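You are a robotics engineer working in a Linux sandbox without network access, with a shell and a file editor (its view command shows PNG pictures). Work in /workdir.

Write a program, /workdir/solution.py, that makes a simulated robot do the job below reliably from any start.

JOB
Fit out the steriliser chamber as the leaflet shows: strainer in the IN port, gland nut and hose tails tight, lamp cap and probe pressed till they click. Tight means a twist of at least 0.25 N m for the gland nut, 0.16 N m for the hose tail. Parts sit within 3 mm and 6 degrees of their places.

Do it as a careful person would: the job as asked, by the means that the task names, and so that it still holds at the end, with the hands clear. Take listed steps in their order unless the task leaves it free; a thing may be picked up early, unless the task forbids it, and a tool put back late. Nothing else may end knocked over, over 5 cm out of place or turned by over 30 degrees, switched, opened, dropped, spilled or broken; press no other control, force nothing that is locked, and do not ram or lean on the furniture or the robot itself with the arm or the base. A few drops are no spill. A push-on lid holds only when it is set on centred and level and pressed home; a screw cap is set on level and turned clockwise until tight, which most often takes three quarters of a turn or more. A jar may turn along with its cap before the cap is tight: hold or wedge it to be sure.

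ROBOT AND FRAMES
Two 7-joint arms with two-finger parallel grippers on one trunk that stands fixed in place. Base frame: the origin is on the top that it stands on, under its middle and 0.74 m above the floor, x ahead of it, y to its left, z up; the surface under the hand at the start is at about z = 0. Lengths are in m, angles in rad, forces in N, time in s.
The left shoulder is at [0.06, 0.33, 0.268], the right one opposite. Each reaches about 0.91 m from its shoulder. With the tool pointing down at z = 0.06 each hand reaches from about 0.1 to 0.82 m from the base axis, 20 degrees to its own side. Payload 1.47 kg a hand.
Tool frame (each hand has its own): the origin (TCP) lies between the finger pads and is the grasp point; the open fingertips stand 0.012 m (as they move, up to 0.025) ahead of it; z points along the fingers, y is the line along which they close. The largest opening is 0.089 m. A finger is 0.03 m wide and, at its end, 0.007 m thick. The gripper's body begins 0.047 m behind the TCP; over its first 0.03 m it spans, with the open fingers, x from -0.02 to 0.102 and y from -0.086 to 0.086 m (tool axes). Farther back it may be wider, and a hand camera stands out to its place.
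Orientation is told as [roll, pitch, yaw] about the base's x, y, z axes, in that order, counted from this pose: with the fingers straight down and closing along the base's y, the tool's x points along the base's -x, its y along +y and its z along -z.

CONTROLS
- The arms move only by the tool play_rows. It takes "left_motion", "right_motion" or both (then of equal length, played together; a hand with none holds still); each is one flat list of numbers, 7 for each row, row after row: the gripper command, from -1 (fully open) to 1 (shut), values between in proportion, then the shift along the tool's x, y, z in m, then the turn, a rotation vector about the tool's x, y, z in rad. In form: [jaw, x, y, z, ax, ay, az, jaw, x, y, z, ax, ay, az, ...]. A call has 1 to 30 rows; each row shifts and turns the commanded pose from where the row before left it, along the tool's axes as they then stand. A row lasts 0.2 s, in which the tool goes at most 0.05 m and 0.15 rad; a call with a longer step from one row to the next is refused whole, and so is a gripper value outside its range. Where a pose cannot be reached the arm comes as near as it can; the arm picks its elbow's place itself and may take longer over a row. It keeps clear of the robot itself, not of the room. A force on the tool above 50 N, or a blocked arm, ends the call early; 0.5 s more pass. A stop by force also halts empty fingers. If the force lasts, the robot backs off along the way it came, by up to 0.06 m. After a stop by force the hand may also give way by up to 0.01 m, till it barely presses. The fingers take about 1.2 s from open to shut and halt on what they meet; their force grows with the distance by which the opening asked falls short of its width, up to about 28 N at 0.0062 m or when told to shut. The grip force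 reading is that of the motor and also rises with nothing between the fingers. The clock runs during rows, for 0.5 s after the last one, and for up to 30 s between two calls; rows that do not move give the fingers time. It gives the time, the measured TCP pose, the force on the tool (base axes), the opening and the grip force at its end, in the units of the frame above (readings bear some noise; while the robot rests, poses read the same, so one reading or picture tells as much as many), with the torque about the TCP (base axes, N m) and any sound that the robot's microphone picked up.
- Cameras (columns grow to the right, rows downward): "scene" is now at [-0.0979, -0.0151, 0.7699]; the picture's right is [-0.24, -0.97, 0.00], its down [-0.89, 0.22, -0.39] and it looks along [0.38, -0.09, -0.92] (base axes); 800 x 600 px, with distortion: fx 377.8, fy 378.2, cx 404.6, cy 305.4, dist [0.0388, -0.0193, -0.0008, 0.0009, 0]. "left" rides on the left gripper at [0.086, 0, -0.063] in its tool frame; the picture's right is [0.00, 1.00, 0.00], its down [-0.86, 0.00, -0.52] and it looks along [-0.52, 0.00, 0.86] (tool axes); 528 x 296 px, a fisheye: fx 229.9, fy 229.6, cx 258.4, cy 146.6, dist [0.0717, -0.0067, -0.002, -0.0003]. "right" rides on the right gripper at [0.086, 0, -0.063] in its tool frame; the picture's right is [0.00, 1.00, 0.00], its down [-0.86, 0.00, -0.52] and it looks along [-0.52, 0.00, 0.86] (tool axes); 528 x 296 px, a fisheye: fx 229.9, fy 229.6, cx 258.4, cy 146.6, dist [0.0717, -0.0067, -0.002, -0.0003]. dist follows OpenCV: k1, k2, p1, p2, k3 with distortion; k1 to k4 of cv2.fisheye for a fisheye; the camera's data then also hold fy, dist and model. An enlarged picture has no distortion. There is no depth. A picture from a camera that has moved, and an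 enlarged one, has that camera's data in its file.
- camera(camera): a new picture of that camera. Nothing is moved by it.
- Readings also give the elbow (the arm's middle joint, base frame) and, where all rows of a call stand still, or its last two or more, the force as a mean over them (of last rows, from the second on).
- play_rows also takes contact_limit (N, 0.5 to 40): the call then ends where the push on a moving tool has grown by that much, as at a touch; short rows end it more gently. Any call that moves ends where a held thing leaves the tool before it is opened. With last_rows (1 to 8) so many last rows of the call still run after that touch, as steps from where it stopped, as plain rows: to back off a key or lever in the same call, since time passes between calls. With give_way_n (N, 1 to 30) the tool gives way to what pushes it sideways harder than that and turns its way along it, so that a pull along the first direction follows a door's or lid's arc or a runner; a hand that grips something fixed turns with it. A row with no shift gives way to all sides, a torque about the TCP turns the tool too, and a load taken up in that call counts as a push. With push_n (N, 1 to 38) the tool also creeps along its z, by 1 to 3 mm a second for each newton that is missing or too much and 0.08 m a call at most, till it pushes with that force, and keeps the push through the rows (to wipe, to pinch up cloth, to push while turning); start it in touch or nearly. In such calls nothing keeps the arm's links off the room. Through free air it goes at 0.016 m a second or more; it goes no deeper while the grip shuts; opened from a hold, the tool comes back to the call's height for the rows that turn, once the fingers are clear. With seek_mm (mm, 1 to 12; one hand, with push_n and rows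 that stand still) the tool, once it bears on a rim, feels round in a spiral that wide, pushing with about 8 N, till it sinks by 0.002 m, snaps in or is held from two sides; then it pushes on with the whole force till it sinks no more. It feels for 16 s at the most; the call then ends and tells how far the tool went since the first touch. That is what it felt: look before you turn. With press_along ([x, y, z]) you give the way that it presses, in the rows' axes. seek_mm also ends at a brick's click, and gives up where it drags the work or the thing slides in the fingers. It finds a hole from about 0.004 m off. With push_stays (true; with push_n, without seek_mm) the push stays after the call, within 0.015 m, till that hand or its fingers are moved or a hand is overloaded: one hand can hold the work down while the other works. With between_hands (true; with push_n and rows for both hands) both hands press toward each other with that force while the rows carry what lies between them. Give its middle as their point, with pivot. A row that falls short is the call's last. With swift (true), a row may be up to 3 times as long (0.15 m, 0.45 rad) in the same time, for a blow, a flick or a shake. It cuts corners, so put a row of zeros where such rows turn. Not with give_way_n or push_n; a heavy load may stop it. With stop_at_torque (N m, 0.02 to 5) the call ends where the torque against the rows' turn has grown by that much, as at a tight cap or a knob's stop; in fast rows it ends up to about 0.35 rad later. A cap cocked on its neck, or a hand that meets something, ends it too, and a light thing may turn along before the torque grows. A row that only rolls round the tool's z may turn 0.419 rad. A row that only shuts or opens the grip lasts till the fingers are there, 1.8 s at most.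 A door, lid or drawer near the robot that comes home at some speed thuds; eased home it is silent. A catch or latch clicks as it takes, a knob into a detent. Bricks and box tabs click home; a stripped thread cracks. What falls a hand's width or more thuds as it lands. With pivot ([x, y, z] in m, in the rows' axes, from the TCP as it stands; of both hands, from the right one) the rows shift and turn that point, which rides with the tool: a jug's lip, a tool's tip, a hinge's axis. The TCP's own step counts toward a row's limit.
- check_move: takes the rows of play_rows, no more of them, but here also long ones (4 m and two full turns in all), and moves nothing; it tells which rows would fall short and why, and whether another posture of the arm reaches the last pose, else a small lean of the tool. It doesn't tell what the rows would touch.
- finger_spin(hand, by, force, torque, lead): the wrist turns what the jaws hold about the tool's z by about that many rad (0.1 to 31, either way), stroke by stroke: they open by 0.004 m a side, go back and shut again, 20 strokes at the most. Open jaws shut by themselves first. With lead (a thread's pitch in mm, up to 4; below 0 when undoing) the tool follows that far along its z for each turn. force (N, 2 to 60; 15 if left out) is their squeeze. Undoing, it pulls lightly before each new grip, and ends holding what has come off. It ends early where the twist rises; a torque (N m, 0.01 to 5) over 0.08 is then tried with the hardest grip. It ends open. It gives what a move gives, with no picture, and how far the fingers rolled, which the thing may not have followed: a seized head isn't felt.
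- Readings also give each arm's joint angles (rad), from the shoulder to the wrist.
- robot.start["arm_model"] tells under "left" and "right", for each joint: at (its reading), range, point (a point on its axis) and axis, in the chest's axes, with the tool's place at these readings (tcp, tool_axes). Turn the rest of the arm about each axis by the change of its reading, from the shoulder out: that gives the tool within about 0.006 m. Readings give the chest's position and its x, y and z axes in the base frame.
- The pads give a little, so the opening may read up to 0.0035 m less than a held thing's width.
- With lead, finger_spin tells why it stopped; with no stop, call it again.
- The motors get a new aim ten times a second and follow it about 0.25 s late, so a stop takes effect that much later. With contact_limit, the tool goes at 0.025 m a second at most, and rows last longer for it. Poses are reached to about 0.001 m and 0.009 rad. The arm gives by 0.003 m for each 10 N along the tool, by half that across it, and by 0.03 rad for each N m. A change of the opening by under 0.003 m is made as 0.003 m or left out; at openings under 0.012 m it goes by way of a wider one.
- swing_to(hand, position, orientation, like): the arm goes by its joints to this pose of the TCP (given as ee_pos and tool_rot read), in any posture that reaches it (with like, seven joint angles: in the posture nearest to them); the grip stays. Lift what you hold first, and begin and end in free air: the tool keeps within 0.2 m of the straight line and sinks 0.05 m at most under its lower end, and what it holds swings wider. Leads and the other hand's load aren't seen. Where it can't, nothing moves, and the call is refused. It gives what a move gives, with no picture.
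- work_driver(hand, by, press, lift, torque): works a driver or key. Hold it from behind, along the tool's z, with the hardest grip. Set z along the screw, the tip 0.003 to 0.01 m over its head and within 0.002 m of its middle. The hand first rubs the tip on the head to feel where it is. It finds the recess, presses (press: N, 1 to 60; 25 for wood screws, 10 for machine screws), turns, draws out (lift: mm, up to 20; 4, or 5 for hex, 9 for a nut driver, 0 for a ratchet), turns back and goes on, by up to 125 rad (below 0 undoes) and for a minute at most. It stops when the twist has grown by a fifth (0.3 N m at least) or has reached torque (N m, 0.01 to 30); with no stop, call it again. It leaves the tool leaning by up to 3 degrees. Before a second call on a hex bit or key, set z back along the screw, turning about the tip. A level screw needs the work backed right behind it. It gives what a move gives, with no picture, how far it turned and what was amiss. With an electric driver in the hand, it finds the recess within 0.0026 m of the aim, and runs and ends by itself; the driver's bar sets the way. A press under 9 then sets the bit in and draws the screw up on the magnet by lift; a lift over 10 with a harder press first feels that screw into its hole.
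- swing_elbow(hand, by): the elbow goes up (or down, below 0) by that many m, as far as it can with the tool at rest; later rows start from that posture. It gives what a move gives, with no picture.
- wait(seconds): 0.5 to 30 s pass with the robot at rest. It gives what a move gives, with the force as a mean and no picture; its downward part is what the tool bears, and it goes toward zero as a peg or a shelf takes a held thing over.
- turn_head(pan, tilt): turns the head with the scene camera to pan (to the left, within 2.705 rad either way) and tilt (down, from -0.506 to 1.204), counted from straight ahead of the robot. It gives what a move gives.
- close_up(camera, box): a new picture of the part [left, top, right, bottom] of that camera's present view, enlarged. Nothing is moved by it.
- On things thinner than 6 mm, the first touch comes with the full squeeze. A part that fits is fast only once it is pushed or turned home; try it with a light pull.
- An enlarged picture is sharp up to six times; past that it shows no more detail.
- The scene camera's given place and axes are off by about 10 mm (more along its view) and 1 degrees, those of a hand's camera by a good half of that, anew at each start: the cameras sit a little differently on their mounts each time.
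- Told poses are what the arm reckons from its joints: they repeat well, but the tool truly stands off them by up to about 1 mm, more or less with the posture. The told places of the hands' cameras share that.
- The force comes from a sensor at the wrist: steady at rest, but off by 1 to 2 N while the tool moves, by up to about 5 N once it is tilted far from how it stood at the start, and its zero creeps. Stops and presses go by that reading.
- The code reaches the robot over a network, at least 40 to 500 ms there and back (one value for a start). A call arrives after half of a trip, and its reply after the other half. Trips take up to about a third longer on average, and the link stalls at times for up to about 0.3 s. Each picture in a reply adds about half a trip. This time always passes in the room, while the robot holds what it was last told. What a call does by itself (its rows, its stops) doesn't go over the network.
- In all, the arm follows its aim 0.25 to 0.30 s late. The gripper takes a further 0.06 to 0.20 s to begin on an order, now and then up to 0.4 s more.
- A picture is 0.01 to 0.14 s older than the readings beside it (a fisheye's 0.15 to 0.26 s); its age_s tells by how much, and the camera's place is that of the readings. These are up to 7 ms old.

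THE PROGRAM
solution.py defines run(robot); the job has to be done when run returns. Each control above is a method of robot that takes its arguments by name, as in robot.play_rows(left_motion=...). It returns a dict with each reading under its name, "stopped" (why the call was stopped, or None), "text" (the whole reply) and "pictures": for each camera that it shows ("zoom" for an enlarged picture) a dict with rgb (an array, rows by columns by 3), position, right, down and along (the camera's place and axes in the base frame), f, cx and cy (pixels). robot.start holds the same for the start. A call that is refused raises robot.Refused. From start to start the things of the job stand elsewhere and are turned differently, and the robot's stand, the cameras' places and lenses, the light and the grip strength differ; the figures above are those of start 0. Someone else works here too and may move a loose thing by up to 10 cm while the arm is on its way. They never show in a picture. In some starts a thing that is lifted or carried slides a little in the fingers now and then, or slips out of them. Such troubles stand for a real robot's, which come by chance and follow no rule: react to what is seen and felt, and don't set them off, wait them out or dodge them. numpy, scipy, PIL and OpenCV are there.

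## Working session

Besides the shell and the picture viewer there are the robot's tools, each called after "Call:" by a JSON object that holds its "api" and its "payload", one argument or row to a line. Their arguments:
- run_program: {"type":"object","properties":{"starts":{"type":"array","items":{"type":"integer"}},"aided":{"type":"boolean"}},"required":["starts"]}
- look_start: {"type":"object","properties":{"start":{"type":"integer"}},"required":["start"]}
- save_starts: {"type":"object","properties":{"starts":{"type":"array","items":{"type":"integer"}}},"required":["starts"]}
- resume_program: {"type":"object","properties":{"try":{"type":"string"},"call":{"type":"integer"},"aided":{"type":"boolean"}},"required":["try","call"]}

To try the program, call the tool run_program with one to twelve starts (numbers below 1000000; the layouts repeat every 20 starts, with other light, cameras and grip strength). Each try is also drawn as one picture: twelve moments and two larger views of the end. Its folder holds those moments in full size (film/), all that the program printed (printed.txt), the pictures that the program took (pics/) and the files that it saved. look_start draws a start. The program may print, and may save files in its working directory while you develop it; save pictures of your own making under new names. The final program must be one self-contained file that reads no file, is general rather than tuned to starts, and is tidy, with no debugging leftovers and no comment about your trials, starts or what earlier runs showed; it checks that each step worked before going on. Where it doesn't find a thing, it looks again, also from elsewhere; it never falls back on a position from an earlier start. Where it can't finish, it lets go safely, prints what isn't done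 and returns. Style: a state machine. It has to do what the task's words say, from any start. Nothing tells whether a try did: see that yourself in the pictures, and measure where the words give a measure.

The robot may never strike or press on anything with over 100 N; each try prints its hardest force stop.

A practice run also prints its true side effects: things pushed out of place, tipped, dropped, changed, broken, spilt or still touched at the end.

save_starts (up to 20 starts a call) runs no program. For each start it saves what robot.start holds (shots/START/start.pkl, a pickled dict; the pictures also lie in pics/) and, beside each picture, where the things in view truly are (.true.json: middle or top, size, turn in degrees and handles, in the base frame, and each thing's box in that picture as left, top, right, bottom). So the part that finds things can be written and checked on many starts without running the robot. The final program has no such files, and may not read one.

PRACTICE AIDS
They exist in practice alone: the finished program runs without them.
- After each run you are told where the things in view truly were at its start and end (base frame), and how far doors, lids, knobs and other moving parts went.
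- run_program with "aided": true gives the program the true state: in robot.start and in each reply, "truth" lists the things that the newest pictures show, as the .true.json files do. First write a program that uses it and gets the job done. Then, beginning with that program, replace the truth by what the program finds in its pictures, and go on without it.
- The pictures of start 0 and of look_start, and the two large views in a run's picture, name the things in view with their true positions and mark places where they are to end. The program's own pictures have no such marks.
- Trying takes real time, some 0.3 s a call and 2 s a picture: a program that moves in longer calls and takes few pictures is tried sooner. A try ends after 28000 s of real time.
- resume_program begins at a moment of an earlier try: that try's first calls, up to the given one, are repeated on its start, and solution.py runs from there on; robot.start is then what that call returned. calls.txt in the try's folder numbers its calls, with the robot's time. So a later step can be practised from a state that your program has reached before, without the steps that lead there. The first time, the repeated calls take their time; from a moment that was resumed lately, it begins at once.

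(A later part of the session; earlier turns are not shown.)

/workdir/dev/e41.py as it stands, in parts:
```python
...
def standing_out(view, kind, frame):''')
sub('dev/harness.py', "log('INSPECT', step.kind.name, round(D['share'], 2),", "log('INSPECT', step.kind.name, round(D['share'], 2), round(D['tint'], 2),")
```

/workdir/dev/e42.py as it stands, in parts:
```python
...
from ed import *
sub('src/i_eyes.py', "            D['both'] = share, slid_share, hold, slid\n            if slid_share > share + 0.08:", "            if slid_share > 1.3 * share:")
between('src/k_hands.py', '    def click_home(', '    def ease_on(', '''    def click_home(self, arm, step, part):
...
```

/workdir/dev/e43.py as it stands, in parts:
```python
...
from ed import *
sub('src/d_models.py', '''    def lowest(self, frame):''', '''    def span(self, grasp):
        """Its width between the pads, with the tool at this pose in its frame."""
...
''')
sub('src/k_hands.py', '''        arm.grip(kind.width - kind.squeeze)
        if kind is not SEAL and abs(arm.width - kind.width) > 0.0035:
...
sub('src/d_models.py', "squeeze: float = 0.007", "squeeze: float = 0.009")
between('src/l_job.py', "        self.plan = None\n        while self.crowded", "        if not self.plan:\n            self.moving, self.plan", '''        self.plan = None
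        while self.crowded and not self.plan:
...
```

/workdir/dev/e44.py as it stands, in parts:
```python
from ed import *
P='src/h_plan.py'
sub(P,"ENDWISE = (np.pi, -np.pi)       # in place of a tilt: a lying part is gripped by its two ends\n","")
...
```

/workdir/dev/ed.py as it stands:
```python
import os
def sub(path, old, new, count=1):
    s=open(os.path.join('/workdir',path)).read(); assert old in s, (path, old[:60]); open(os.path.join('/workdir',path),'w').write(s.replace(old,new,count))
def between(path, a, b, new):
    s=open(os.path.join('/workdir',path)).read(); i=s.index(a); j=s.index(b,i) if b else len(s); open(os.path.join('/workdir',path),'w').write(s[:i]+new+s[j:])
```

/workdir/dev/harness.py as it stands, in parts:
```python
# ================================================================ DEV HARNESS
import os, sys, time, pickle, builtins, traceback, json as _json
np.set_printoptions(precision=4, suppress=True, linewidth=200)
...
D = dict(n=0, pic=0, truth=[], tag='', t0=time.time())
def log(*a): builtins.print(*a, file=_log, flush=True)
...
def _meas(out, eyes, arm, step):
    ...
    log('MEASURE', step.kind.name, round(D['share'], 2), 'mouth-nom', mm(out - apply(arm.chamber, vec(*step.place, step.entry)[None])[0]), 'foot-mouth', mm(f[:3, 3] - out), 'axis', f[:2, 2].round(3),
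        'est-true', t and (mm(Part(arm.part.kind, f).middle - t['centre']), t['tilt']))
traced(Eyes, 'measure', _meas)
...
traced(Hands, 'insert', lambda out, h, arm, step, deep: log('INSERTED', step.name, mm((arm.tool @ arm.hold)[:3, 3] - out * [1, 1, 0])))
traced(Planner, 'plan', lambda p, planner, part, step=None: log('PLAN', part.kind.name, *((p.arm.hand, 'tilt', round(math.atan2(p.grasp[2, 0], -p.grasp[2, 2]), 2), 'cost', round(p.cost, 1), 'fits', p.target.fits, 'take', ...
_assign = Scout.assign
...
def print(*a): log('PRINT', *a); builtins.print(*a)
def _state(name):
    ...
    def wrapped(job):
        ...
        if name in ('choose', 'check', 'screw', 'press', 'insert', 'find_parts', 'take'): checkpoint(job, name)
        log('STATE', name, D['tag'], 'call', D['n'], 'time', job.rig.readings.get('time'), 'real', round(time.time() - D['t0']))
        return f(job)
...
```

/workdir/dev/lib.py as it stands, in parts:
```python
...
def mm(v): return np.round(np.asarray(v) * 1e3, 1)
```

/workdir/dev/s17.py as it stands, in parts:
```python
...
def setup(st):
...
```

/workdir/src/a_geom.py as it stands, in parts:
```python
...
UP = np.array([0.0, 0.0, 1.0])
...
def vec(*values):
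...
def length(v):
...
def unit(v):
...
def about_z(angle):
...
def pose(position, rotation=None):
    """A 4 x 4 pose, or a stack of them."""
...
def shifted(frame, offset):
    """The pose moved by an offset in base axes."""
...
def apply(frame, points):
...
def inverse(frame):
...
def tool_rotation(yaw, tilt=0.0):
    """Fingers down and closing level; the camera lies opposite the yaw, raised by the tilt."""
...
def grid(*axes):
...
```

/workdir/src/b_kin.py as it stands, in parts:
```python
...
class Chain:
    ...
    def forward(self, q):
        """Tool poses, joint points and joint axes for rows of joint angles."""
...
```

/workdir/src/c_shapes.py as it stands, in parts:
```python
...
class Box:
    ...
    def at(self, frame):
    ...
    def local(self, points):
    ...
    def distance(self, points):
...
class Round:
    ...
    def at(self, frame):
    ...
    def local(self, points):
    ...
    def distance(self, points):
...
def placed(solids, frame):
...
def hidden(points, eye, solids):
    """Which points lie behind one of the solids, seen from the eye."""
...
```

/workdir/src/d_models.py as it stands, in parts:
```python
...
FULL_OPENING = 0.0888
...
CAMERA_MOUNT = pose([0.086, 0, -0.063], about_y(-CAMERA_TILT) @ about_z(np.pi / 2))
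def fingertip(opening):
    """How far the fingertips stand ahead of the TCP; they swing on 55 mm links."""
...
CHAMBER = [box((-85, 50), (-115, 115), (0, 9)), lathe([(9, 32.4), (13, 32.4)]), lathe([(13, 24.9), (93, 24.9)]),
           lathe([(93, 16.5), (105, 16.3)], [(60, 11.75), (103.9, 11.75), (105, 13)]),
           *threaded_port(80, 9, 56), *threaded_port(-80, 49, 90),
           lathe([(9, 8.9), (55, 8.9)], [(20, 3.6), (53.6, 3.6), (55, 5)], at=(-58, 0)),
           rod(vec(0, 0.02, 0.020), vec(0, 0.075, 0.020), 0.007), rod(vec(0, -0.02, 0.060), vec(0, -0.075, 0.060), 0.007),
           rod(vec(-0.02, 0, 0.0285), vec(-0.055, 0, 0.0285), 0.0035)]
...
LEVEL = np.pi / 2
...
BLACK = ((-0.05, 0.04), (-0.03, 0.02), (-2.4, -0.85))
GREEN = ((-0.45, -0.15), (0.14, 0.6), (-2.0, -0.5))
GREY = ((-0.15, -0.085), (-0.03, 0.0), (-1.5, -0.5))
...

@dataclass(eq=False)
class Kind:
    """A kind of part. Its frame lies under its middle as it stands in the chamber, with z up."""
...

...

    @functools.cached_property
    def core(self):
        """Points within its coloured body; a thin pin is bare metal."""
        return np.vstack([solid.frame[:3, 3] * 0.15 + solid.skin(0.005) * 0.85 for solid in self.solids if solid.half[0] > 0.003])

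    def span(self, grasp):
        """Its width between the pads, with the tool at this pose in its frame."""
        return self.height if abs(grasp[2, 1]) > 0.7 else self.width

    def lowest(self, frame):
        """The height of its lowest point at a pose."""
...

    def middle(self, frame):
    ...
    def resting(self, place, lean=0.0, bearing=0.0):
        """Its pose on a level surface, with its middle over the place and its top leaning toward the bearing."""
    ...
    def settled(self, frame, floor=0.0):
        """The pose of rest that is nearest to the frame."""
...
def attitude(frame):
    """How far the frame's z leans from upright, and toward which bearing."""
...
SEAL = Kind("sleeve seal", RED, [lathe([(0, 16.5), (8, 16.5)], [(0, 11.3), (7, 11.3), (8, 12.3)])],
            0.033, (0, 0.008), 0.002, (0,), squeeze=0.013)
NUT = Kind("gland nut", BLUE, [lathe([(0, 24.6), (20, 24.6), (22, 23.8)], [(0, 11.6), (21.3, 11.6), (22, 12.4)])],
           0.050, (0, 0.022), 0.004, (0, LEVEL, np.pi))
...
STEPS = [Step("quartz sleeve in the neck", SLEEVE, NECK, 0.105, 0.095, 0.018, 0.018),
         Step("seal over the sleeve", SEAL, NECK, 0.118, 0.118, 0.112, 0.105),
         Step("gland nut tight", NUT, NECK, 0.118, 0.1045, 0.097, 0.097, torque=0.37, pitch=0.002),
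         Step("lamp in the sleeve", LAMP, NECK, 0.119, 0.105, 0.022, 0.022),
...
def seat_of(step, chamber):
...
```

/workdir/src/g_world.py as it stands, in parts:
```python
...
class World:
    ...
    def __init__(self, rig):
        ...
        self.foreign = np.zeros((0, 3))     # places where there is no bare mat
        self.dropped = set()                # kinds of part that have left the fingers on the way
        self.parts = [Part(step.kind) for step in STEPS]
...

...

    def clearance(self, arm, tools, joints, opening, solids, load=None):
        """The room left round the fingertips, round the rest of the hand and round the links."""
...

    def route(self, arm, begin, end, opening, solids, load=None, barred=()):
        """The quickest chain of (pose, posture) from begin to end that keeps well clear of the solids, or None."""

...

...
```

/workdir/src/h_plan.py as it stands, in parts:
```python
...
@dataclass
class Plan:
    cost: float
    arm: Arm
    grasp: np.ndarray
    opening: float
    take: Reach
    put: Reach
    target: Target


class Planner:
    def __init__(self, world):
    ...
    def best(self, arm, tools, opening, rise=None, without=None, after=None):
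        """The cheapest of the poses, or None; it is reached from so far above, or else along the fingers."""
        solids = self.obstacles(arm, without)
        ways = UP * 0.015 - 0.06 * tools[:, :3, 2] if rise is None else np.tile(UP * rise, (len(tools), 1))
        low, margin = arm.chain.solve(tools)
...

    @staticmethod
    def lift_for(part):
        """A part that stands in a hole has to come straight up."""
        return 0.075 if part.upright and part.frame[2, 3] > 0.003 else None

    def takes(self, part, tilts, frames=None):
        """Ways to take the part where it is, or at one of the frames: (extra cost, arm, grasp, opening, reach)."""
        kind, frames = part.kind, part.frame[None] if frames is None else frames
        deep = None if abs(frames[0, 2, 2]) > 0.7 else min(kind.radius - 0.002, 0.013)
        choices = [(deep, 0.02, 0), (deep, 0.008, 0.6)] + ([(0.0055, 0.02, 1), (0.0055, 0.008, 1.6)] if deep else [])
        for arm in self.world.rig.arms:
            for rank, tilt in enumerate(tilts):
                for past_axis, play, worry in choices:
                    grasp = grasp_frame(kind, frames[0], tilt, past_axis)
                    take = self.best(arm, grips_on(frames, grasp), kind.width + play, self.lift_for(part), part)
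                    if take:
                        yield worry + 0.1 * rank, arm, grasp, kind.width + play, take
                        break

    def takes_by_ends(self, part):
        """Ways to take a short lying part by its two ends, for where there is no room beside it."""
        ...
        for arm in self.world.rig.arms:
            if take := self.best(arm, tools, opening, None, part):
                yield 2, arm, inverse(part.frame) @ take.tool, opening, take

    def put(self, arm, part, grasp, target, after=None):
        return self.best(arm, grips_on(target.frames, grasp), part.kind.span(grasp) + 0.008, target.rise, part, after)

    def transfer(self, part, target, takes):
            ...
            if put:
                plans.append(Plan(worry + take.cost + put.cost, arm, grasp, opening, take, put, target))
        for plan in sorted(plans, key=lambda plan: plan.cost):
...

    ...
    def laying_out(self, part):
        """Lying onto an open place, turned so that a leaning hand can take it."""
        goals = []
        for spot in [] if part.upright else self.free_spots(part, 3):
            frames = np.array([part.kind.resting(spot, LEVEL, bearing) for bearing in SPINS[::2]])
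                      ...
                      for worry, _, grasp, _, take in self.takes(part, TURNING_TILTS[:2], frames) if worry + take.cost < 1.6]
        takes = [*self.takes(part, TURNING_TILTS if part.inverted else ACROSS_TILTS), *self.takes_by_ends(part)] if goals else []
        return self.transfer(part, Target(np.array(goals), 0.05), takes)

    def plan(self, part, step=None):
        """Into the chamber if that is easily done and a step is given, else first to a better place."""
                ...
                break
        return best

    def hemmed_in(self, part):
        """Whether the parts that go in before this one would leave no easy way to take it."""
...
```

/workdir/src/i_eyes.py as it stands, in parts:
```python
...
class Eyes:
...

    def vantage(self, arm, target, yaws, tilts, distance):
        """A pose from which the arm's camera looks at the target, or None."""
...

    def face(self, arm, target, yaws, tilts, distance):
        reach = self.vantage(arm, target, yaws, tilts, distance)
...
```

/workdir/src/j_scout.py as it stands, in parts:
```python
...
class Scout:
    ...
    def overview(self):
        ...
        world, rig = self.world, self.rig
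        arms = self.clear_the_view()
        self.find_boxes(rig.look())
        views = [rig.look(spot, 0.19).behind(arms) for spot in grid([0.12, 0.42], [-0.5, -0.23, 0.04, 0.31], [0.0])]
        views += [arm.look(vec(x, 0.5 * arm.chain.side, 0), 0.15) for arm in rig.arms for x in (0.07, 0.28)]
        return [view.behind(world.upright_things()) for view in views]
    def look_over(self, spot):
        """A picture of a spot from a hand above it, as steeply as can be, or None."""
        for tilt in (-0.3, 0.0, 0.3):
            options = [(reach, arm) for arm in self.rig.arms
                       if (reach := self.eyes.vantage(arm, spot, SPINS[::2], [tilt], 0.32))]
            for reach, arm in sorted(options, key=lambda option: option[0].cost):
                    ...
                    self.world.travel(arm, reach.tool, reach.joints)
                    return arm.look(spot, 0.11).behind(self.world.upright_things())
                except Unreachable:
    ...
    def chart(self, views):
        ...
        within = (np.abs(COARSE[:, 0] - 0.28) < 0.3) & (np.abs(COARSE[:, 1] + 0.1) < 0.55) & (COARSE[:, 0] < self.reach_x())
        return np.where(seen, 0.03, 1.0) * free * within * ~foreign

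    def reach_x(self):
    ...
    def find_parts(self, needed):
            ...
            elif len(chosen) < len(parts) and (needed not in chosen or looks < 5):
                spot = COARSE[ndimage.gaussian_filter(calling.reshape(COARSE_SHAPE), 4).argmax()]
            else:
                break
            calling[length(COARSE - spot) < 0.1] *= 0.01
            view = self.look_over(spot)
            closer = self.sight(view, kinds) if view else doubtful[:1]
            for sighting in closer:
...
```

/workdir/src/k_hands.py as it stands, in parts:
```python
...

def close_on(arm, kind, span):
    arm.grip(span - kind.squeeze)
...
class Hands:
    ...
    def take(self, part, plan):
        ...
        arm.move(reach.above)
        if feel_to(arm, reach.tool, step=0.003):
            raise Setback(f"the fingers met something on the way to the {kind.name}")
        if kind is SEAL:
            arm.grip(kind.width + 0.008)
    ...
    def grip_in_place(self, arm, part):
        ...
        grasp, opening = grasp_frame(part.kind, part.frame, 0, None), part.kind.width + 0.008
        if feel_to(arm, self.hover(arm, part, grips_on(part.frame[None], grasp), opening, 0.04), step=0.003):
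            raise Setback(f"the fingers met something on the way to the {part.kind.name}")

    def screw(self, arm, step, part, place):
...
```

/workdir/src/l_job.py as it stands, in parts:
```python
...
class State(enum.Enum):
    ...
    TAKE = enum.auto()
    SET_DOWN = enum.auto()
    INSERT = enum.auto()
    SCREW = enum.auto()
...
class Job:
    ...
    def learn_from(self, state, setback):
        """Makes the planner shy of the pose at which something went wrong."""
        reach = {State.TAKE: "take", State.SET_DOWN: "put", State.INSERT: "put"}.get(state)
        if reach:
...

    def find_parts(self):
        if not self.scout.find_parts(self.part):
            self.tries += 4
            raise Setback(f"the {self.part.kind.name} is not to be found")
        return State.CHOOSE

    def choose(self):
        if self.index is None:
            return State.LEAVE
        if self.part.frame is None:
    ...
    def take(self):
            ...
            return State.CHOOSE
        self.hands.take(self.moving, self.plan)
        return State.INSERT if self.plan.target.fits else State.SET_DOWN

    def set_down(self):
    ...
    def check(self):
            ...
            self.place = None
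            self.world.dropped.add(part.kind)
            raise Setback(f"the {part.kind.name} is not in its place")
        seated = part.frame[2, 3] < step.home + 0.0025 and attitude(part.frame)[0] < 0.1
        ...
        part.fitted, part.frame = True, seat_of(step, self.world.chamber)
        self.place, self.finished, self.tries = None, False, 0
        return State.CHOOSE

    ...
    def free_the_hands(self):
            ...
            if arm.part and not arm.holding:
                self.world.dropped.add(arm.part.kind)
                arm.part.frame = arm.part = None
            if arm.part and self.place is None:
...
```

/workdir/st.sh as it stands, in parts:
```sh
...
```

```bash
cd /workdir && cat > dev/e45.py <<'E'
from ed import *
P='src/h_plan.py'
sub('src/d_models.py',"GREEN = ((-0.45, -0.15), (0.14, 0.6), (-2.0, -0.5))","GREEN = ((-0.45, -0.04), (0.14, 0.6), (-2.0, -0.5))")
sub('src/d_models.py','''    def span(self, grasp):''','''    @functools.cached_property
    def waist(self):
        """Points on its axis, one to the millimetre, wherever it is as wide as at its grip."""
        points = np.outer(np.arange(0, self.height, 0.001), UP)
        radii = [np.interp(solid.local(points)[1], *solid.outside.T, left=0, right=0) for solid in self.solids]
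        return points[np.max(radii, 0) > self.width / 2 - 0.0008]

    def span(self, grasp):''')
sub(P,'''@dataclass
class Reach:''','''def grips_by_ends(part):
    """The tool's poses with the two ends of a lying part between the pads."""
    kind = part.kind
    under = vec(*part.middle[:2], kind.lowest(part.frame) + min(0.004, kind.radius - 0.004))
    yaws = attitude(part.frame)[1] + np.add.outer([-LEVEL, LEVEL], [0, -0.2, 0.2]).ravel()
    return np.array([pose(under + UP * 0.0152 * abs(tilt), tool_rotation(yaw, tilt)) @ pose([aside, 0, -fingertip(kind.height)])
                     for yaw, tilt, aside in grid(yaws, [0, -0.1, 0.1], np.linspace(-0.006, 0.006, 7))])


def grips_anywhere(part, tilt):
    """The tool's poses with some bit of a lying part's length between the pads."""
    kind = part.kind
    grasps = np.array([grasp_frame(kind, part.frame, tilt, depth) for depth in {min(kind.radius - 0.0015, 0.01), 0.0045}])
    changes = [pose(UP * slide, about_z(spin + np.pi * (tilt < 0)))
               for slide, spin in grid(np.arange(-8, 6) * 0.004, [0, -0.15, 0.15, -0.3, 0.3, -0.5, 0.5])]
    grasps = (np.array(changes)[:, None] @ grasps).reshape(-1, 4, 4)
    waist = apply(inverse(grasps), kind.waist)
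    bite = ((np.abs(waist[..., 0]) < 0.013) & (waist[..., 2] < fingertip(kind.width) - 0.001)).sum(1)
    return part.frame @ grasps[bite >= 6]


@dataclass
class Reach:''')
between(P,"    def takes_by_ends(self, part):","    def put(self",'''    def tight_takes(self, part):
        """Less sure ways to take a lying part, for where it has little room round it."""
        kind, found = part.kind, []
        choices = [(grips_anywhere(part, side * (LEVEL + lean)), kind.width + 0.007)
                   for lean in np.arange(-4, 5) * 0.25 for side in (1, -1)]
        if kind.height < 0.06:
            choices.append((grips_by_ends(part), kind.height + 0.012))
        for arm in self.world.rig.arms:
            for tools, opening in choices:
                tools = tools[self.world.room_for_hand(tools, opening, self.world.things(part)).min(0) > 0.0008]
                if len(tools) and (take := self.best(arm, tools, opening, None, part)):
                    found.append((2, arm, inverse(part.frame) @ take.tool, opening, take))
        return sorted(found, key=lambda way: way[-1].cost)[:6]

''')
between(P,"        takes = [*self.takes(part, TURNING_TILTS if part.inverted","    def plan(self",'''        if not goals:
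            return None
        target = Target(np.array(goals), 0.05)
        if part.inverted:
            return self.transfer(part, target, self.takes(part, TURNING_TILTS))
        return self.transfer(part, target, self.takes(part, ACROSS_TILTS)) or self.transfer(part, target, self.tight_takes(part))

''')
G='src/g_world.py'
between(G,"    def clearance(self, arm","    def route(self",'''    @staticmethod
    def room_for_hand(tools, opening, solids, load=None):
        """The room left round the fingertips, and round the rest of the hand."""
        tips, rest = hand_cloud(round(1000 * opening))
        tips, rest = apply(tools, tips if load is None else np.vstack([tips, load])), apply(tools, rest)
        return np.array([np.where(tips[..., 2].min(1) > 0.0003, nearest(tips, solids), -1),
                         np.minimum(nearest(rest, solids), rest[..., 2].min(1))])

    def clearance(self, arm, tools, joints, opening, solids, load=None):
        """The room left round the fingertips, round the rest of the hand and round the links."""
        corners = arm.chain.forward(joints)[1][:, [1, 2, 3, 4, 6]]
        others = [s for s in solids if length(s.frame[:2, 3] - arm.chain.shoulder[:2]) > 0.09]
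        links = self.leeway(arm, corners, tools)
        for i, radius in enumerate(LINK_RADII):
            points = np.linspace(corners[:, i], corners[:, i + 1], 8, axis=1)
            gaps = [solid.distance(points).min(1) for solid in others] + [points[..., 2].min(1)]
            links = np.minimum(links, np.min(gaps, 0) - radius)
        return *self.room_for_hand(tools, opening, solids, load), links

''')
E
cd dev && python3 e45.py && cat > t7.py <<'E'
from s17 import *
rng=np.random.default_rng(int(sys.argv[1])); out=[]
for it in range(int(sys.argv[2])):
    st=int(rng.integers(20)); w,pl=setup(st); i=int(rng.choice([1,2,4,5,6,7,8]))
    for s,p in list(zip(STEPS,w.parts))[:i]: p.fitted=True; p.frame=seat_of(s,w.chamber)
    part=w.parts[i]; kind=part.kind
    while True:
        rel=vec(*STEPS[i].place,0)+vec(*rng.normal(0,.045,2),0); spot=w.chamber[:3,3]+rel; spot[2]=w.floor(spot)
        lean={'sleeve seal':[0],'gland nut':[0,np.pi],'lamp cap':[0,LEVEL,LEVEL,np.pi],'inlet strainer':[LEVEL],'hose tail':[0,LEVEL,LEVEL],'temperature probe':[LEVEL]}[kind.name]
        part.frame=kind.resting(spot,rng.choice(lean),rng.uniform(0,7))
        if nearest(apply(part.frame,load_cloud(kind,np.eye(4)))[None]+UP*.0005,w.things(part))[0]>0: break
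    t=time.time(); p=pl.plan(part,STEPS[i])
    print(st,i,kind.name[-6:],mm(rel[:2]).round(),np.degrees(attitude(part.frame)).round(),'FAIL' if not p else (round(float(p.cost),1),p.target.fits),round(time.time()-t),flush=True)
E
(python3 t7.py 1 45 > t7a.txt 2>&1 &  timeout 560 python3 t7.py 2 45 > t7b.txt 2>&1; wait); cat t7a.txt t7b.txt | wc -l; grep -h "FAIL\|Error" t7a.txt t7b.txt | sort -k2,2n;  awk '{s+=$NF; if($NF>m)m=$NF}END{print s/NR,m}' t7a.txt
```

```text
90
15 1 e seal [ 25. -61.] [0. 0.] FAIL 2
17 1 e seal [-49. -25.] [0. 0.] FAIL 2
6 1 e seal [ -3. -65.] [0. 0.] FAIL 1
8 1 e seal [ 23. -51.] [0. 0.] FAIL 1
0 2 nd nut [-48. -40.] [0. 0.] FAIL 2
10 2 nd nut [88.  9.] [180.   0.] FAIL 2
16 2 nd nut [-40.  38.] [180.   0.] FAIL 3
0 4 mp cap [-30. -37.] [ 90. 114.] FAIL 11
7 4 mp cap [  2. -73.] [0. 0.] FAIL 2
10 5 rainer [-25.  56.] [90. 31.] FAIL 7
18 5 rainer [37. 32.] [90. 11.] FAIL 6
19 5 rainer [-20. 164.] [90. 74.] FAIL 8
4 5 rainer [23. 54.] [90. 73.] FAIL 6
12 7 e tail [-22. -79.] [ 90. -82.] FAIL 6
15 7 e tail [ 17. -67.] [  90. -120.] FAIL 6
18 7 e tail [-31. -40.] [0. 0.] FAIL 2
9 7 e tail [ 10. -67.] [  90. -122.] FAIL 7
10 8  probe [-55. -36.] [90. 70.] FAIL 7
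13 8  probe [-40. -46.] [90. 11.] FAIL 10
3.66667 10
```

```bash
cd /workdir && cat > dev/e46.py <<'E'
from ed import *
P='src/h_plan.py'
sub(P,'''@dataclass
class Reach:''','''def pushes_on(part, way):
    """The tool's poses with the shut fingertips low down behind a part that is to go that way."""
    body, across, tools = load_cloud(part.kind, part.frame), np.cross(UP, way), []
    for yaw, tilt in grid(SPINS[::2], [0, -0.4, 0.4, -0.8, 0.8]):
        tips = hand_cloud(0)[0] @ tool_rotation(yaw, tilt).T
        height = part.kind.lowest(part.frame) + 0.002 - tips[:, 2].min()
        tips = tips[tips[:, 2] + height < part.middle[2] + 0.004]
        behind = (body @ way).min() - 0.002 - (tips @ way).max()
        tools.append(pose(behind * way + (part.middle - tips.mean(0)) @ across * across + UP * height, tool_rotation(yaw, tilt)))
    return np.array(tools)


@dataclass
class Reach:''')
sub(P,'''class Plan:
    cost: float
    arm: Arm
    grasp: np.ndarray
    opening: float
    take: Reach
    put: Reach
    target: Target
''','''class Plan:
    """How a part is to be moved: gripped and put at a target, or else shoved."""
    cost: float
    arm: Arm
    opening: float
    take: Reach
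    grasp: np.ndarray = None
    put: Reach = None
    target: Target = None
    shove: np.ndarray = None
''')
sub(P,"Plan(worry + take.cost + put.cost, arm, grasp, opening, take, put, target)","Plan(worry + take.cost + put.cost, arm, opening, take, grasp, put, target)")
sub(P,'''    def plan(self, part, step=None):''','''    def shoves(self, part):
        """Straight ways along which the part can slide, those to the most open places first."""
        world, body, options = self.world, load_cloud(part.kind, part.frame), []
        solids, plate = world.things(part), CHAMBER[0].at(world.chamber)
        for bearing, far in grid(SPINS, [0.02, 0.035, 0.05, 0.07]):
            shove = about_z(bearing)[:, 0] * far
            end = part.middle + shove
            on_edge = abs((np.abs(plate.local(end)) - plate.half)[:2].max()) < 0.012
            if not on_edge and nearest(body + np.linspace(0, shove, 8)[:, None] + UP * 0.001, solids).min() > -0.001:
                options.append((min(solid.distance(end * [1, 1, 0] + UP * 0.045) for solid in solids) - 0.2 * far, shove))
        return [shove for _, shove in sorted(options, key=lambda option: -option[0])]

    def shoving(self, part):
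        """Out into the open with the shut fingertips, for a part that cannot be gripped where it is."""
        solids = self.world.things(part)
        for shove in self.shoves(part):
            tools = pushes_on(part, unit(shove))
            for share in (0, 1, 0.3, 0.6):
                tips, rest = self.world.room_for_hand(shifted(tools, shove * share), 0.0, solids)
                tools = tools[(tips > 0.0008) & (rest > 0.004)]
            plans = [Plan(reach.cost, arm, 0.0, reach, shove=shove) for arm in self.world.rig.arms
                     if len(tools) and (reach := self.best(arm, tools, 0.0, None, part))]
            if plans:
                return min(plans, key=lambda plan: plan.cost)
        return None

    def plan(self, part, step=None):''')
sub(P,'''                break
        return best
''','''                break
        return best or (None if part.in_block else self.shoving(part))
''')
K='src/k_hands.py'
sub(K,'''        if feel_to(arm, reach.tool, step=0.003):
            raise Setback(f"the fingers met something on the way to the {kind.name}")
        if kind is SEAL:''','''        reach_for(arm, reach.tool, kind)
        if kind is SEAL:''')
sub(K,'''        if feel_to(arm, self.hover(arm, part, grips_on(part.frame[None], grasp), opening, 0.04), step=0.003):
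            raise Setback(f"the fingers met something on the way to the {part.kind.name}")
''','''        reach_for(arm, self.hover(arm, part, grips_on(part.frame[None], grasp), opening, 0.04), part.kind)
''')
sub(K,'''def close_on(arm''','''def reach_for(arm, tool, kind):
    """Goes slowly to a pose at a part; a touch at the very end is the surface that the part rests on."""
    if feel_to(arm, tool, step=0.003):
        if not same_pose(arm.aim, tool, 0.002, 0.1):
            raise Setback(f"the fingers met something on the way to the {kind.name}")
        rise(arm, 0.001)


def close_on(arm''')
sub(K,'''    @staticmethod
    def make_sure(arm):''','''    def shove(self, part, plan):
        arm, reach = plan.arm, plan.take
        arm.move(reach.above)
        reach_for(arm, reach.tool, part.kind)
        begin = arm.aim
        feel_to(arm, shifted(begin, plan.shove), 6, 0.003)
        frame = shifted(part.frame, (arm.aim - begin)[:3, 3])
        part.frame = part.kind.settled(frame, self.world.floor(part.kind.middle(frame)))
        feel_to(arm, begin, 6, 0.005)
        arm.move(reach.above, step=0.012)

    @staticmethod
    def make_sure(arm):''')
J='src/l_job.py'
sub(J,"    SET_DOWN = enum.auto()\n","    SHOVE = enum.auto()\n    SET_DOWN = enum.auto()\n")
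sub(J,'{State.TAKE: "take", State.SET_DOWN','{State.TAKE: "take", State.SHOVE: "take", State.SET_DOWN')
sub(J,'''        self.hands.take(self.moving, self.plan)
        return State.INSERT if self.plan.target.fits else State.SET_DOWN
''','''        if self.plan.shove is not None:
            return State.SHOVE
        self.hands.take(self.moving, self.plan)
        return State.INSERT if self.plan.target.fits else State.SET_DOWN

    def shove(self):
        self.tries += 1
        self.hands.shove(self.moving, self.plan)
        return State.CHOOSE
''')
sub('dev/harness.py',"*((p.arm.hand, 'tilt'","*(('SHOVE', p.arm.hand, mm(p.shove), mm(p.take.tool[:3, 3]), p.take.tool[:3, 2].round(2)) if p and p.shove is not None else (p.arm.hand, 'tilt'")
sub('dev/t7.py',"    t=time.time(); p=pl.plan(part,STEPS[i])\n","""    if len(sys.argv)>3 and 'FAIL' not in open(sys.argv[3]).read().split('\\n')[it]: continue
    t=time.time(); p=pl.plan(part,STEPS[i]); txt=''; fr=part.frame
    for k in range(3):
        if not p or p.shove is None: break
        txt+=f'SHOVE{mm(p.shove[:2]).round()} '; f=shifted(part.frame,p.shove); part.frame=kind.settled(f,w.floor(kind.middle(f))); p=pl.plan(part,STEPS[i])
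    if p and p.shove is not None: p=None
    part.frame=fr
""")
sub('dev/t7.py',"round(),'FAIL'","round(),txt,'FAIL'")
E
cd dev && python3 e46.py && (python3 t7.py 1 45 t7a.txt > t7c.txt 2>&1 &  timeout 560 python3 t7.py 2 45 t7b.txt > t7d.txt 2>&1; wait); cat t7c.txt t7d.txt
```

```text
0 2 nd nut [-48. -40.] [0. 0.] SHOVE[ 17. -10.] SHOVE[19. -5.] SHOVE[20.  0.]  FAIL 14
7 4 mp cap [  2. -73.] [0. 0.]  FAIL 6
8 1 e seal [ 23. -51.] [0. 0.] SHOVE[ 5. 19.]  FAIL 6
10 8  probe [-55. -36.] [90. 70.] SHOVE[-68.  18.]  (2.3, False) 14
18 5 rainer [37. 32.] [90. 11.]  FAIL 9
16 2 nd nut [-40.  38.] [180.   0.]  FAIL 4
13 8  probe [-40. -46.] [90. 11.] SHOVE[-5. 19.]  FAIL 21
9 7 e tail [ 10. -67.] [  90. -122.] SHOVE[-35.   0.] SHOVE[-5. 19.]  FAIL 29
17 1 e seal [-49. -25.] [0. 0.]  FAIL 4
18 7 e tail [-31. -40.] [0. 0.] SHOVE[-5. 19.]  FAIL 8
0 4 mp cap [-30. -37.] [ 90. 114.]  FAIL 11
19 5 rainer [-20. 164.] [90. 74.]  FAIL 7
10 5 rainer [-25.  56.] [90. 31.]  FAIL 8
12 7 e tail [-22. -79.] [ 90. -82.] SHOVE[-10.  17.] SHOVE[-5. 19.]  FAIL 27
10 2 nd nut [88.  9.] [180.   0.] SHOVE[ -0. -20.] SHOVE[ -0. -20.] SHOVE[-5. 19.]  FAIL 8
4 5 rainer [23. 54.] [90. 73.]  FAIL 7
15 7 e tail [ 17. -67.] [  90. -120.] SHOVE[ 0. 20.]  FAIL 18
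6 1 e seal [ -3. -65.] [0. 0.]  FAIL 4
15 1 e seal [ 25. -61.] [0. 0.] SHOVE[ 5. 19.] SHOVE[ 5. 19.]  FAIL 9
```

```bash
cd /workdir && cat > dev/e47.py <<'E'
from ed import *
P='src/h_plan.py'
between(P,"def pushes_on(part, way):","@dataclass\nclass Reach:",'''def pushes_on(part, way):
    """The tool's poses with the lowest edge of the shut fingertips just behind a part that is to go that way."""
    floor, solids = part.kind.lowest(part.frame), placed(part.kind.solids, part.frame)
    rotations = np.array([tool_rotation(yaw, tilt) for yaw, tilt in grid(SPINS[::2], [0, 0.35, -0.35, -0.7, 0.7, -1.0])])
    tips = hand_cloud(0)[0] @ rotations.transpose(0, 2, 1)
    edges = np.array([points[points[:, 2] < points[:, 2].min() + 0.001].mean(0) for points in tips])
    heights = {floor + 0.002, max(part.middle[2] + 0.25 * (part.middle[2] - floor), floor + 0.002)}
    tools = np.vstack([pose(vec(*part.middle[:2], height) - edges, rotations) for height in heights])
    for _ in range(20):
        touching = nearest(apply(tools, hand_cloud(0)[0]), solids) < 0.002
        tools[touching, :3, 3] -= 0.003 * way
    return tools[~touching]


''')
between(P,"    def shoves(self, part):","    def plan(self, part, step=None):",'''    def shoves(self, part):
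        """Straight ways along which the part can slide to a more open place, the best first."""
        world, body, options = self.world, load_cloud(part.kind, part.frame), []
        solids, plate = world.things(part), CHAMBER[0].at(world.chamber)

        def room(place):
            above = place * [1, 1, 0] + np.outer([0.035, 0.1], UP)
            return min((solid.distance(above) - [0, 0.03]).min() for solid in solids)
        for bearing in SPINS:
            shoves = [about_z(bearing)[:, 0] * far for far in (0.02, 0.035, 0.05, 0.07)]
            gains = [(room(part.middle + shove) - room(part.middle) - 0.1 * length(shove), shove) for shove in shoves
                     if abs((np.abs(plate.local(part.middle + shove)) - plate.half)[:2].max()) > 0.012
                     and nearest(body + np.linspace(0, shove, 8)[:, None] + UP * 0.001, solids).min() > -0.002]
            options += [option for option in gains if option[0] > 0.003]
        return [shove for _, shove in sorted(options, key=lambda option: -option[0])]

    def shoving(self, part):
        """Out into the open with the shut fingertips, for a part that cannot be gripped where it is."""
        solids = self.world.things(part)
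        for shove in self.shoves(part):
            tools = pushes_on(part, unit(shove))
            for share in (0, 1, 0.3, 0.6):
                tips, rest = self.world.room_for_hand(shifted(tools, shove * share), 0.0, solids)
                tools = tools[(tips > 0.0008) & (rest > 0.004)]
            plans = [Plan(reach.cost, arm, 0.0, reach, shove=shove) for arm in self.world.rig.arms
                     if len(tools) and (reach := self.best(arm, tools, 0.0, None, part))]
            if plans:
                return min(plans, key=lambda plan: plan.cost)
        return None

''')
sub(P,'''        if part.inverted:
            return self.transfer(part, target, self.takes(part, TURNING_TILTS))
''','''        if part.inverted:
            aside = Target(np.array([part.kind.resting(spot, np.pi) for spot in spots]), 0.05)
            return (self.transfer(part, target, self.takes(part, TURNING_TILTS))
                    or self.transfer(part, aside, self.takes(part, LEANING_TILTS)))
''')
sub(P,'''        goals = []
        for spot in [] if part.upright else self.free_spots(part, 3):''','''        goals, spots = [], [] if part.upright else self.free_spots(part, 3)
        for spot in spots:''')
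sub(P,'''"""Lying onto an open place, turned so that a leaning hand can take it."""''','''"""Lying onto an open place, turned so that a leaning hand can take it; a part on its head may have to go as it is."""''')
E
cd dev && python3 e47.py && (python3 t7.py 1 45 t7a.txt > t7c.txt 2>&1 &  timeout 560 python3 t7.py 2 45 t7b.txt > t7d.txt 2>&1; wait); cat t7c.txt t7d.txt
```

```text
0 2 nd nut [-48. -40.] [0. 0.]  FAIL 6
7 4 mp cap [  2. -73.] [0. 0.]  FAIL 16
8 1 e seal [ 23. -51.] [0. 0.]  FAIL 5
10 8  probe [-55. -36.] [90. 70.] SHOVE[-68.  18.]  (2.3, False) 12
18 5 rainer [37. 32.] [90. 11.]  FAIL 14
16 2 nd nut [-40.  38.] [180.   0.]  FAIL 10
13 8  probe [-40. -46.] [90. 11.]  FAIL 15
9 7 e tail [ 10. -67.] [  90. -122.] SHOVE[-34.   9.]  FAIL 36
17 1 e seal [-49. -25.] [0. 0.]  FAIL 7
18 7 e tail [-31. -40.] [0. 0.]  FAIL 13
0 4 mp cap [-30. -37.] [ 90. 114.]  FAIL 16
19 5 rainer [-20. 164.] [90. 74.]  FAIL 13
10 5 rainer [-25.  56.] [90. 31.]  FAIL 10
12 7 e tail [-22. -79.] [ 90. -82.] SHOVE[-10.  17.]  FAIL 35
10 2 nd nut [88.  9.] [180.   0.]  (2.7, False) 4
4 5 rainer [23. 54.] [90. 73.]  FAIL 10
15 7 e tail [ 17. -67.] [  90. -120.] SHOVE[ 0. 20.]  FAIL 30
6 1 e seal [ -3. -65.] [0. 0.]  FAIL 17
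15 1 e seal [ 25. -61.] [0. 0.]  FAIL 7
```

```bash
cd /workdir && sed -i 's/\[0, 0.35, -0.35, -0.7, 0.7, -1.0\]/[0, 0.35, -0.35, -0.6, 0.7, 0.9, 1.1]/' src/h_plan.py && cd dev && (python3 t7.py 1 45 t7a.txt > t7c.txt 2>&1 &  timeout 560 python3 t7.py 2 45 t7b.txt > t7d.txt 2>&1; wait); cat t7c.txt t7d.txt
```

```text
0 2 nd nut [-48. -40.] [0. 0.]  FAIL 8
7 4 mp cap [  2. -73.] [0. 0.] SHOVE[-5. 19.]  FAIL 28
8 1 e seal [ 23. -51.] [0. 0.]  FAIL 6
10 8  probe [-55. -36.] [90. 70.] SHOVE[-70.   0.]  (1.5, False) 12
18 5 rainer [37. 32.] [90. 11.]  FAIL 19
16 2 nd nut [-40.  38.] [180.   0.]  FAIL 12
13 8  probe [-40. -46.] [90. 11.]  FAIL 17
9 7 e tail [ 10. -67.] [  90. -122.] SHOVE[10. 17.]  FAIL 30
17 1 e seal [-49. -25.] [0. 0.]  FAIL 8
18 7 e tail [-31. -40.] [0. 0.]  FAIL 14
0 4 mp cap [-30. -37.] [ 90. 114.]  FAIL 15
19 5 rainer [-20. 164.] [90. 74.]  FAIL 14
10 5 rainer [-25.  56.] [90. 31.]  FAIL 11
12 7 e tail [-22. -79.] [ 90. -82.] SHOVE[-43.  25.]  (3.6, False) 12
10 2 nd nut [88.  9.] [180.   0.]  (2.7, False) 3
4 5 rainer [23. 54.] [90. 73.]  FAIL 9
15 7 e tail [ 17. -67.] [  90. -120.] SHOVE[10. 17.]  FAIL 26
6 1 e seal [ -3. -65.] [0. 0.]  FAIL 16
15 1 e seal [ 25. -61.] [0. 0.] SHOVE[10. 17.] SHOVE[35. 61.]  (3.1, False) 17
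```

```bash
cd /workdir && python3 - <<'E'
import sys; sys.path.insert(0,'dev')
from ed import *
between('src/h_plan.py',"def pushes_on(part, way):","@dataclass\nclass Reach:",'''def pushes_on(part, way):
    """The tool's poses with the lowest edge of the shut fingertips just behind a part that is to go that way, or in its hole."""
    kind, floor = part.kind, part.kind.lowest(part.frame)
    rotations = np.array([tool_rotation(yaw, tilt) for yaw, tilt in grid(SPINS[::2], [0, 0.35, -0.35, -0.6, 0.7, 0.9, 1.1])])
    tips = hand_cloud(0)[0] @ rotations.transpose(0, 2, 1)
    edges = np.array([points[points[:, 2] < points[:, 2].min() + 0.001].mean(0) for points in tips])
    low, high = (pose(vec(*part.middle[:2], height) - edges, rotations) for height in (floor + 0.002, 2 * part.middle[2] - floor - 0.004))
    tools = np.vstack([low, high])
    for _ in range(20):
        touching = nearest(apply(tools, hand_cloud(0)[0]), placed(kind.solids, part.frame)) < 0.002
        tools[touching, :3, 3] -= 0.003 * way
    in_hole = (np.abs(rotations[:, 2, 2]) < 0.9) & (kind in (SEAL, NUT)) & (abs(part.frame[2, 2]) > 0.7)
    return np.vstack([tools[~touching], shifted(high[in_hole], -0.003 * way + UP * 0.001)])


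''')
E
cd dev && (python3 t7.py 1 45 t7a.txt > t7c.txt 2>&1 &  timeout 560 python3 t7.py 2 45 t7b.txt > t7d.txt 2>&1; wait); cat t7c.txt t7d.txt
```

```text
0 2 nd nut [-48. -40.] [0. 0.] SHOVE[-68. -18.]  (3.3, False) 4
7 4 mp cap [  2. -73.] [0. 0.] SHOVE[-5. 19.]  FAIL 26
8 1 e seal [ 23. -51.] [0. 0.] SHOVE[48. 13.]  (2.1, True) 6
10 8  probe [-55. -36.] [90. 70.] SHOVE[-70.   0.]  (1.5, False) 11
18 5 rainer [37. 32.] [90. 11.]  FAIL 17
16 2 nd nut [-40.  38.] [180.   0.] SHOVE[-70.   0.]  (2.2, False) 6
13 8  probe [-40. -46.] [90. 11.]  FAIL 15
9 7 e tail [ 10. -67.] [  90. -122.] SHOVE[10. 17.]  FAIL 27
17 1 e seal [-49. -25.] [0. 0.]  FAIL 9
18 7 e tail [-31. -40.] [0. 0.] SHOVE[-68.  18.]  (2.1, False) 6
0 4 mp cap [-30. -37.] [ 90. 114.]  FAIL 15
19 5 rainer [-20. 164.] [90. 74.]  FAIL 12
10 5 rainer [-25.  56.] [90. 31.]  FAIL 11
12 7 e tail [-22. -79.] [ 90. -82.] SHOVE[-43.  25.]  (3.6, False) 12
10 2 nd nut [88.  9.] [180.   0.]  (2.7, False) 3
4 5 rainer [23. 54.] [90. 73.]  FAIL 9
15 7 e tail [ 17. -67.] [  90. -120.] SHOVE[10. 17.]  FAIL 26
6 1 e seal [ -3. -65.] [0. 0.]  FAIL 18
15 1 e seal [ 25. -61.] [0. 0.] SHOVE[-18. -68.]  FAIL 8
```

```bash
cd /workdir && cat > dev/e48.py <<'E'
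from ed import *
P='src/h_plan.py'
sub(P,'''        solids = self.obstacles(arm, without)
        ways =''','''        if not len(tools):
            return None
        solids = self.obstacles(arm, without)
        ways =''')
sub(P,"if len(tools) and (take := self.best(arm, tools, opening, None, part)):","if take := self.best(arm, tools, opening, None, part):")
sub(P,"if len(tools) and (reach := self.best(arm, tools, 0.0, None, part))]","if (reach := self.best(arm, tools, 0.0, None, part))]")
E_='src/i_eyes.py'
between(E_,"    def vantage(self","    def face(self",'''    def vantage(self, arm, target, yaws, tilts, distance, past=()):
        """A pose from which the arm's camera looks at the target, past the given solids, or None."""
        cameras = np.array([tool_rotation(yaw, tilt) for yaw in yaws for tilt in tilts]) @ CAMERA_MOUNT[:3, :3]
        eyes = target - distance * cameras[:, :, 2]
        clear = ~hidden(np.tile(target, (len(eyes), 1)), eyes, past)
        return self.planner.best(arm, pose(eyes, cameras)[clear] @ inverse(CAMERA_MOUNT), max(arm.opening, arm.width), 0.0)

''')
S='src/j_scout.py'
sub(S,'''        arms = self.clear_the_view()
        self.find_boxes''','''        arms = self.clear_the_view()
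        for arm in rig.arms:
            arm.grip(FULL_OPENING)
        self.find_boxes''')
sub(S,'''        for tilt in (-0.3, 0.0, 0.3):
            options = [(reach, arm) for arm in self.rig.arms
                       if (reach := self.eyes.vantage(arm, spot, SPINS[::2], [tilt], 0.32))]''','''        spot, fixed = vec(*spot[:2], self.world.floor(spot) + 0.008), self.world.upright_things()
        for tilt in (-0.3, 0.0, 0.3):
            options = [(reach, arm) for arm in self.rig.arms
                       if (reach := self.eyes.vantage(arm, spot, SPINS[::2], [tilt], 0.32, fixed))]''')
sub(S,"return arm.look(spot, 0.11).behind(self.world.upright_things())","return arm.look(spot, 0.11).behind(fixed)")
sub(S,'''        return np.where(seen, 0.03, 1.0) * free * within * ~foreign
''','''        likely = 1 + sum(10 * np.exp(-(length((COARSE - place)[:, :2]) / 0.12) ** 2) for place in self.world.dropped.values())
        return np.where(seen, 0.01, 1.0) * free * within * ~foreign * likely
''')
sub(S,'''                spot = COARSE[ndimage.gaussian_filter(calling.reshape(COARSE_SHAPE), 4).argmax()]''','''                spot = COARSE[(ndimage.gaussian_filter(calling.reshape(COARSE_SHAPE), 4).ravel() * calling ** 0.5).argmax()]''')
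sub(S,'''            calling[length(COARSE - spot) < 0.1] *= 0.01
            view = self.look_over(spot)
''','''            view, apart = self.look_over(spot), length((COARSE - spot)[:, :2])
            calling[(apart < 0.03) | (apart < 0.1) & (view.visible(COARSE + UP * 0.015) if view else True)] *= 0.005
''')
sub('src/g_world.py',"self.dropped = set()                # kinds of part that have left the fingers on the way","self.dropped = {}                   # where a kind of part was missed, until it is fitted")
J='src/l_job.py'
sub(J,"            self.world.dropped.add(part.kind)\n","            self.world.dropped[part.kind] = seat_of(step, self.world.chamber)[:3, 3]\n")
sub(J,"                self.world.dropped.add(arm.part.kind)\n","                self.world.dropped[arm.part.kind] = arm.tool[:3, 3]\n")
sub(J,"        self.place, self.finished, self.tries = None, False, 0\n","        self.world.dropped.pop(part.kind, None)\n        self.place, self.finished, self.tries = None, False, 0\n")
between(J,"    def find_parts(self):","    def choose(self):",'''    def find_parts(self):
        if self.scout.find_parts(self.part):
            return State.CHOOSE
        self.tries += 3
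        if self.part.kind in self.world.dropped:
            self.place = seat_of(self.step, self.arm.chamber)[:3, 3]    # it may be in the chamber after all
        raise Setback(f"the {self.part.kind.name} is not to be found")

''')
H='dev/harness.py'
sub(H,"'real', round(time.time() - D['t0']))","'real', round(time.time() - D['t0']), 'cpu', round(time.process_time()), 'MB', resource.getrusage(0).ru_maxrss // 1024)")
sub(H,"import os, sys,","import resource, os, sys,")
E
cd dev && python3 e48.py && cat > inj.py <<'E'

INJECT = {5: [0, 8], 6: [1, 6], 8: [2, 5], 11: [3, 7], 12: [4, 5], 14: [1, 4, 8], 15: [2, 6], 16: [0, 3]}
D['limit'] = 7500
D['start'] = int(os.getcwd().split('start')[-1]) if 'start' in os.getcwd() else -1
log('CWD', os.getcwd())
_carry = Hands.carry
def carry(self, arm, reach):
    job = D['job']; todo = INJECT.get(D['start'], [])
    if job.index in todo and job.moving is job.part and job.plan.target.fits and reach is job.plan.put:
        todo.remove(job.index)
        rng = np.random.default_rng(D['start'] * 10 + job.index)
        self.world.travel(arm, reach.above, reach.joints)
        for _ in range(30):
            way = (job.plan.take.tool - reach.above)[:3, 3] * [1, 1, 0]
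            tool = shifted(reach.above, unit(way) * rng.uniform(0.04, 0.12) + vec(*rng.normal(0, 0.015, 2), 0.015))
            r = self.planner.best(arm, tool[None], arm.opening + 0.03, 0.0, arm.part)
            if r and nearest(apply(tool, load_cloud(arm.part.kind, arm.hold))[None], self.world.things(arm.part))[0] > 0.004: break
        try: self.world.travel(arm, r.tool, r.joints)
        except Exception as e: log('INJECT travel', e)
        log('INJECT', arm.part.kind.name, mm((arm.tool @ arm.hold)[:3, 3]))
        old = arm.opening; arm.grip(old + 0.025); arm.grip(old)
    return _carry(self, arm, reach)
Hands.carry = carry
E
cd .. && ./mk.sh dev/inj.py; for s in 4 10 7; do W=150 ./st.sh 031_start$s . "SCREWED\|PRESSED\|EASED\|PRINT\|HEARD" | head -14; done; grep -h "MEASURE" runs/031_start{4,10,7}/log.txt | sed -e 's/array//g' -e 's/  */ /g' | awk '{print $3,$4,$(NF-4),$(NF-3),$(NF-2),$(NF-1),$NF}' | sed 's/est-true//' | tr '\n' ';' | sed 's/[][(),]//g' | cut -c1-1800; cat runs/031_start4/calls.txt | head -2 | cut -c1-200
```

```text
2545 solution.py
== runs/031_start4
EASED 0.1
SCREWED gland nut tight [18.97 0.36 -0.35 2.5]
HEARD 'snap' 1
PRESSED True lamp cap clicked on 1.1 1
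SCREWED hose tail tight on IN [18.86 0.24 -1. 1.]
SCREWED hose tail tight on OUT [18.79 0.27 -1.7 0.7]
HEARD 'snap' 2
PRESSED True probe clicked in -0.1 1
PRINT The chamber is fitted out.
== runs/031_start10
EASED 7.2
EASED 0.3
SCREWED gland nut tight [20.07 0.33 -0.95 1.9]
HEARD 'snap' 1
PRESSED True lamp cap clicked on 0.1 1
SCREWED hose tail tight on IN [18.94 0.26 -1. 0.8]
SCREWED hose tail tight on OUT [18.86 0.23 -1.6 0.7]
HEARD 'snap' 2
PRESSED True probe clicked in -0.4 1
PRINT The chamber is fitted out.
== runs/031_start7
EASED -0.0
SCREWED gland nut tight [19.05 0.34 0.15 3.]
HEARD 'snap' 1
PRESSED True lamp cap clicked on 0.9 1
PRINT INSERT: the right arm's swing fell short: stopped (right hand): the held thing left the tool; the commanded pose is now the measured one
PRINT CHOOSE: there is no way to take the inlet strainer
PRINT CHOOSE: there is no way to take the inlet strainer
PRINT CHOOSE: there is no way to take the inlet strainer
PRINT CHOOSE: there is no way to take the inlet strainer
PRINT CHOOSE: there is no way to take the inlet strainer
PRINT Not done: strainer in the IN port; hose tail tight on IN; hose tail tight on OUT; probe clicked in
sleeve 0.31  0.2 0.1 0.2 0;seal 0.6  0.6 0.8 -1.1 0;nut 0.39 1.  -0.2 0.6 0;lamp 0.45  1.4 0.2 0.1 0;cap 0.64  1.4 -0.6 0.5 0;strainer 0.48  0.7 -0.2 -0.3 0;tail 0.41  0.8 -0.3 -0.2 0;tail 0.38  0.6 0.7 -0.1 0;probe 0.62  0.2 -0.1 -1.5 0;sleeve 0.42  -0.2 0.1 0.4 0;seal 0.61  1.1 -0.4 -0.7 0;nut 0.51  -0.2 0.5 0.4 0;lamp 0.52  -0.6 -0.5 -0.5 0;cap 0.6  -0.3 -0.2 0.5 0;strainer 0.57  -0.8 -0.1 -0.3 1;tail 0.45  0.  0.3 0;tail 0.44  0.1 0.4 0.5 0;probe 0.6  -0.4 -1.5 -1.1 0;sleeve 0.28  -0.5 0.4 -0.5 0;seal 0.67  0.1 -0.3 -0.2 0;nut 0.45  -0.3 -0.5 -0.1 0;lamp 0.58  0.9 -0.3 0.6 1;lamp 0.63 1.3 0.8 1.  1;cap 0.59 0.1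 0.2 0.  0;
1 3.8 s swing_to
2 7.6 s swing_to
```

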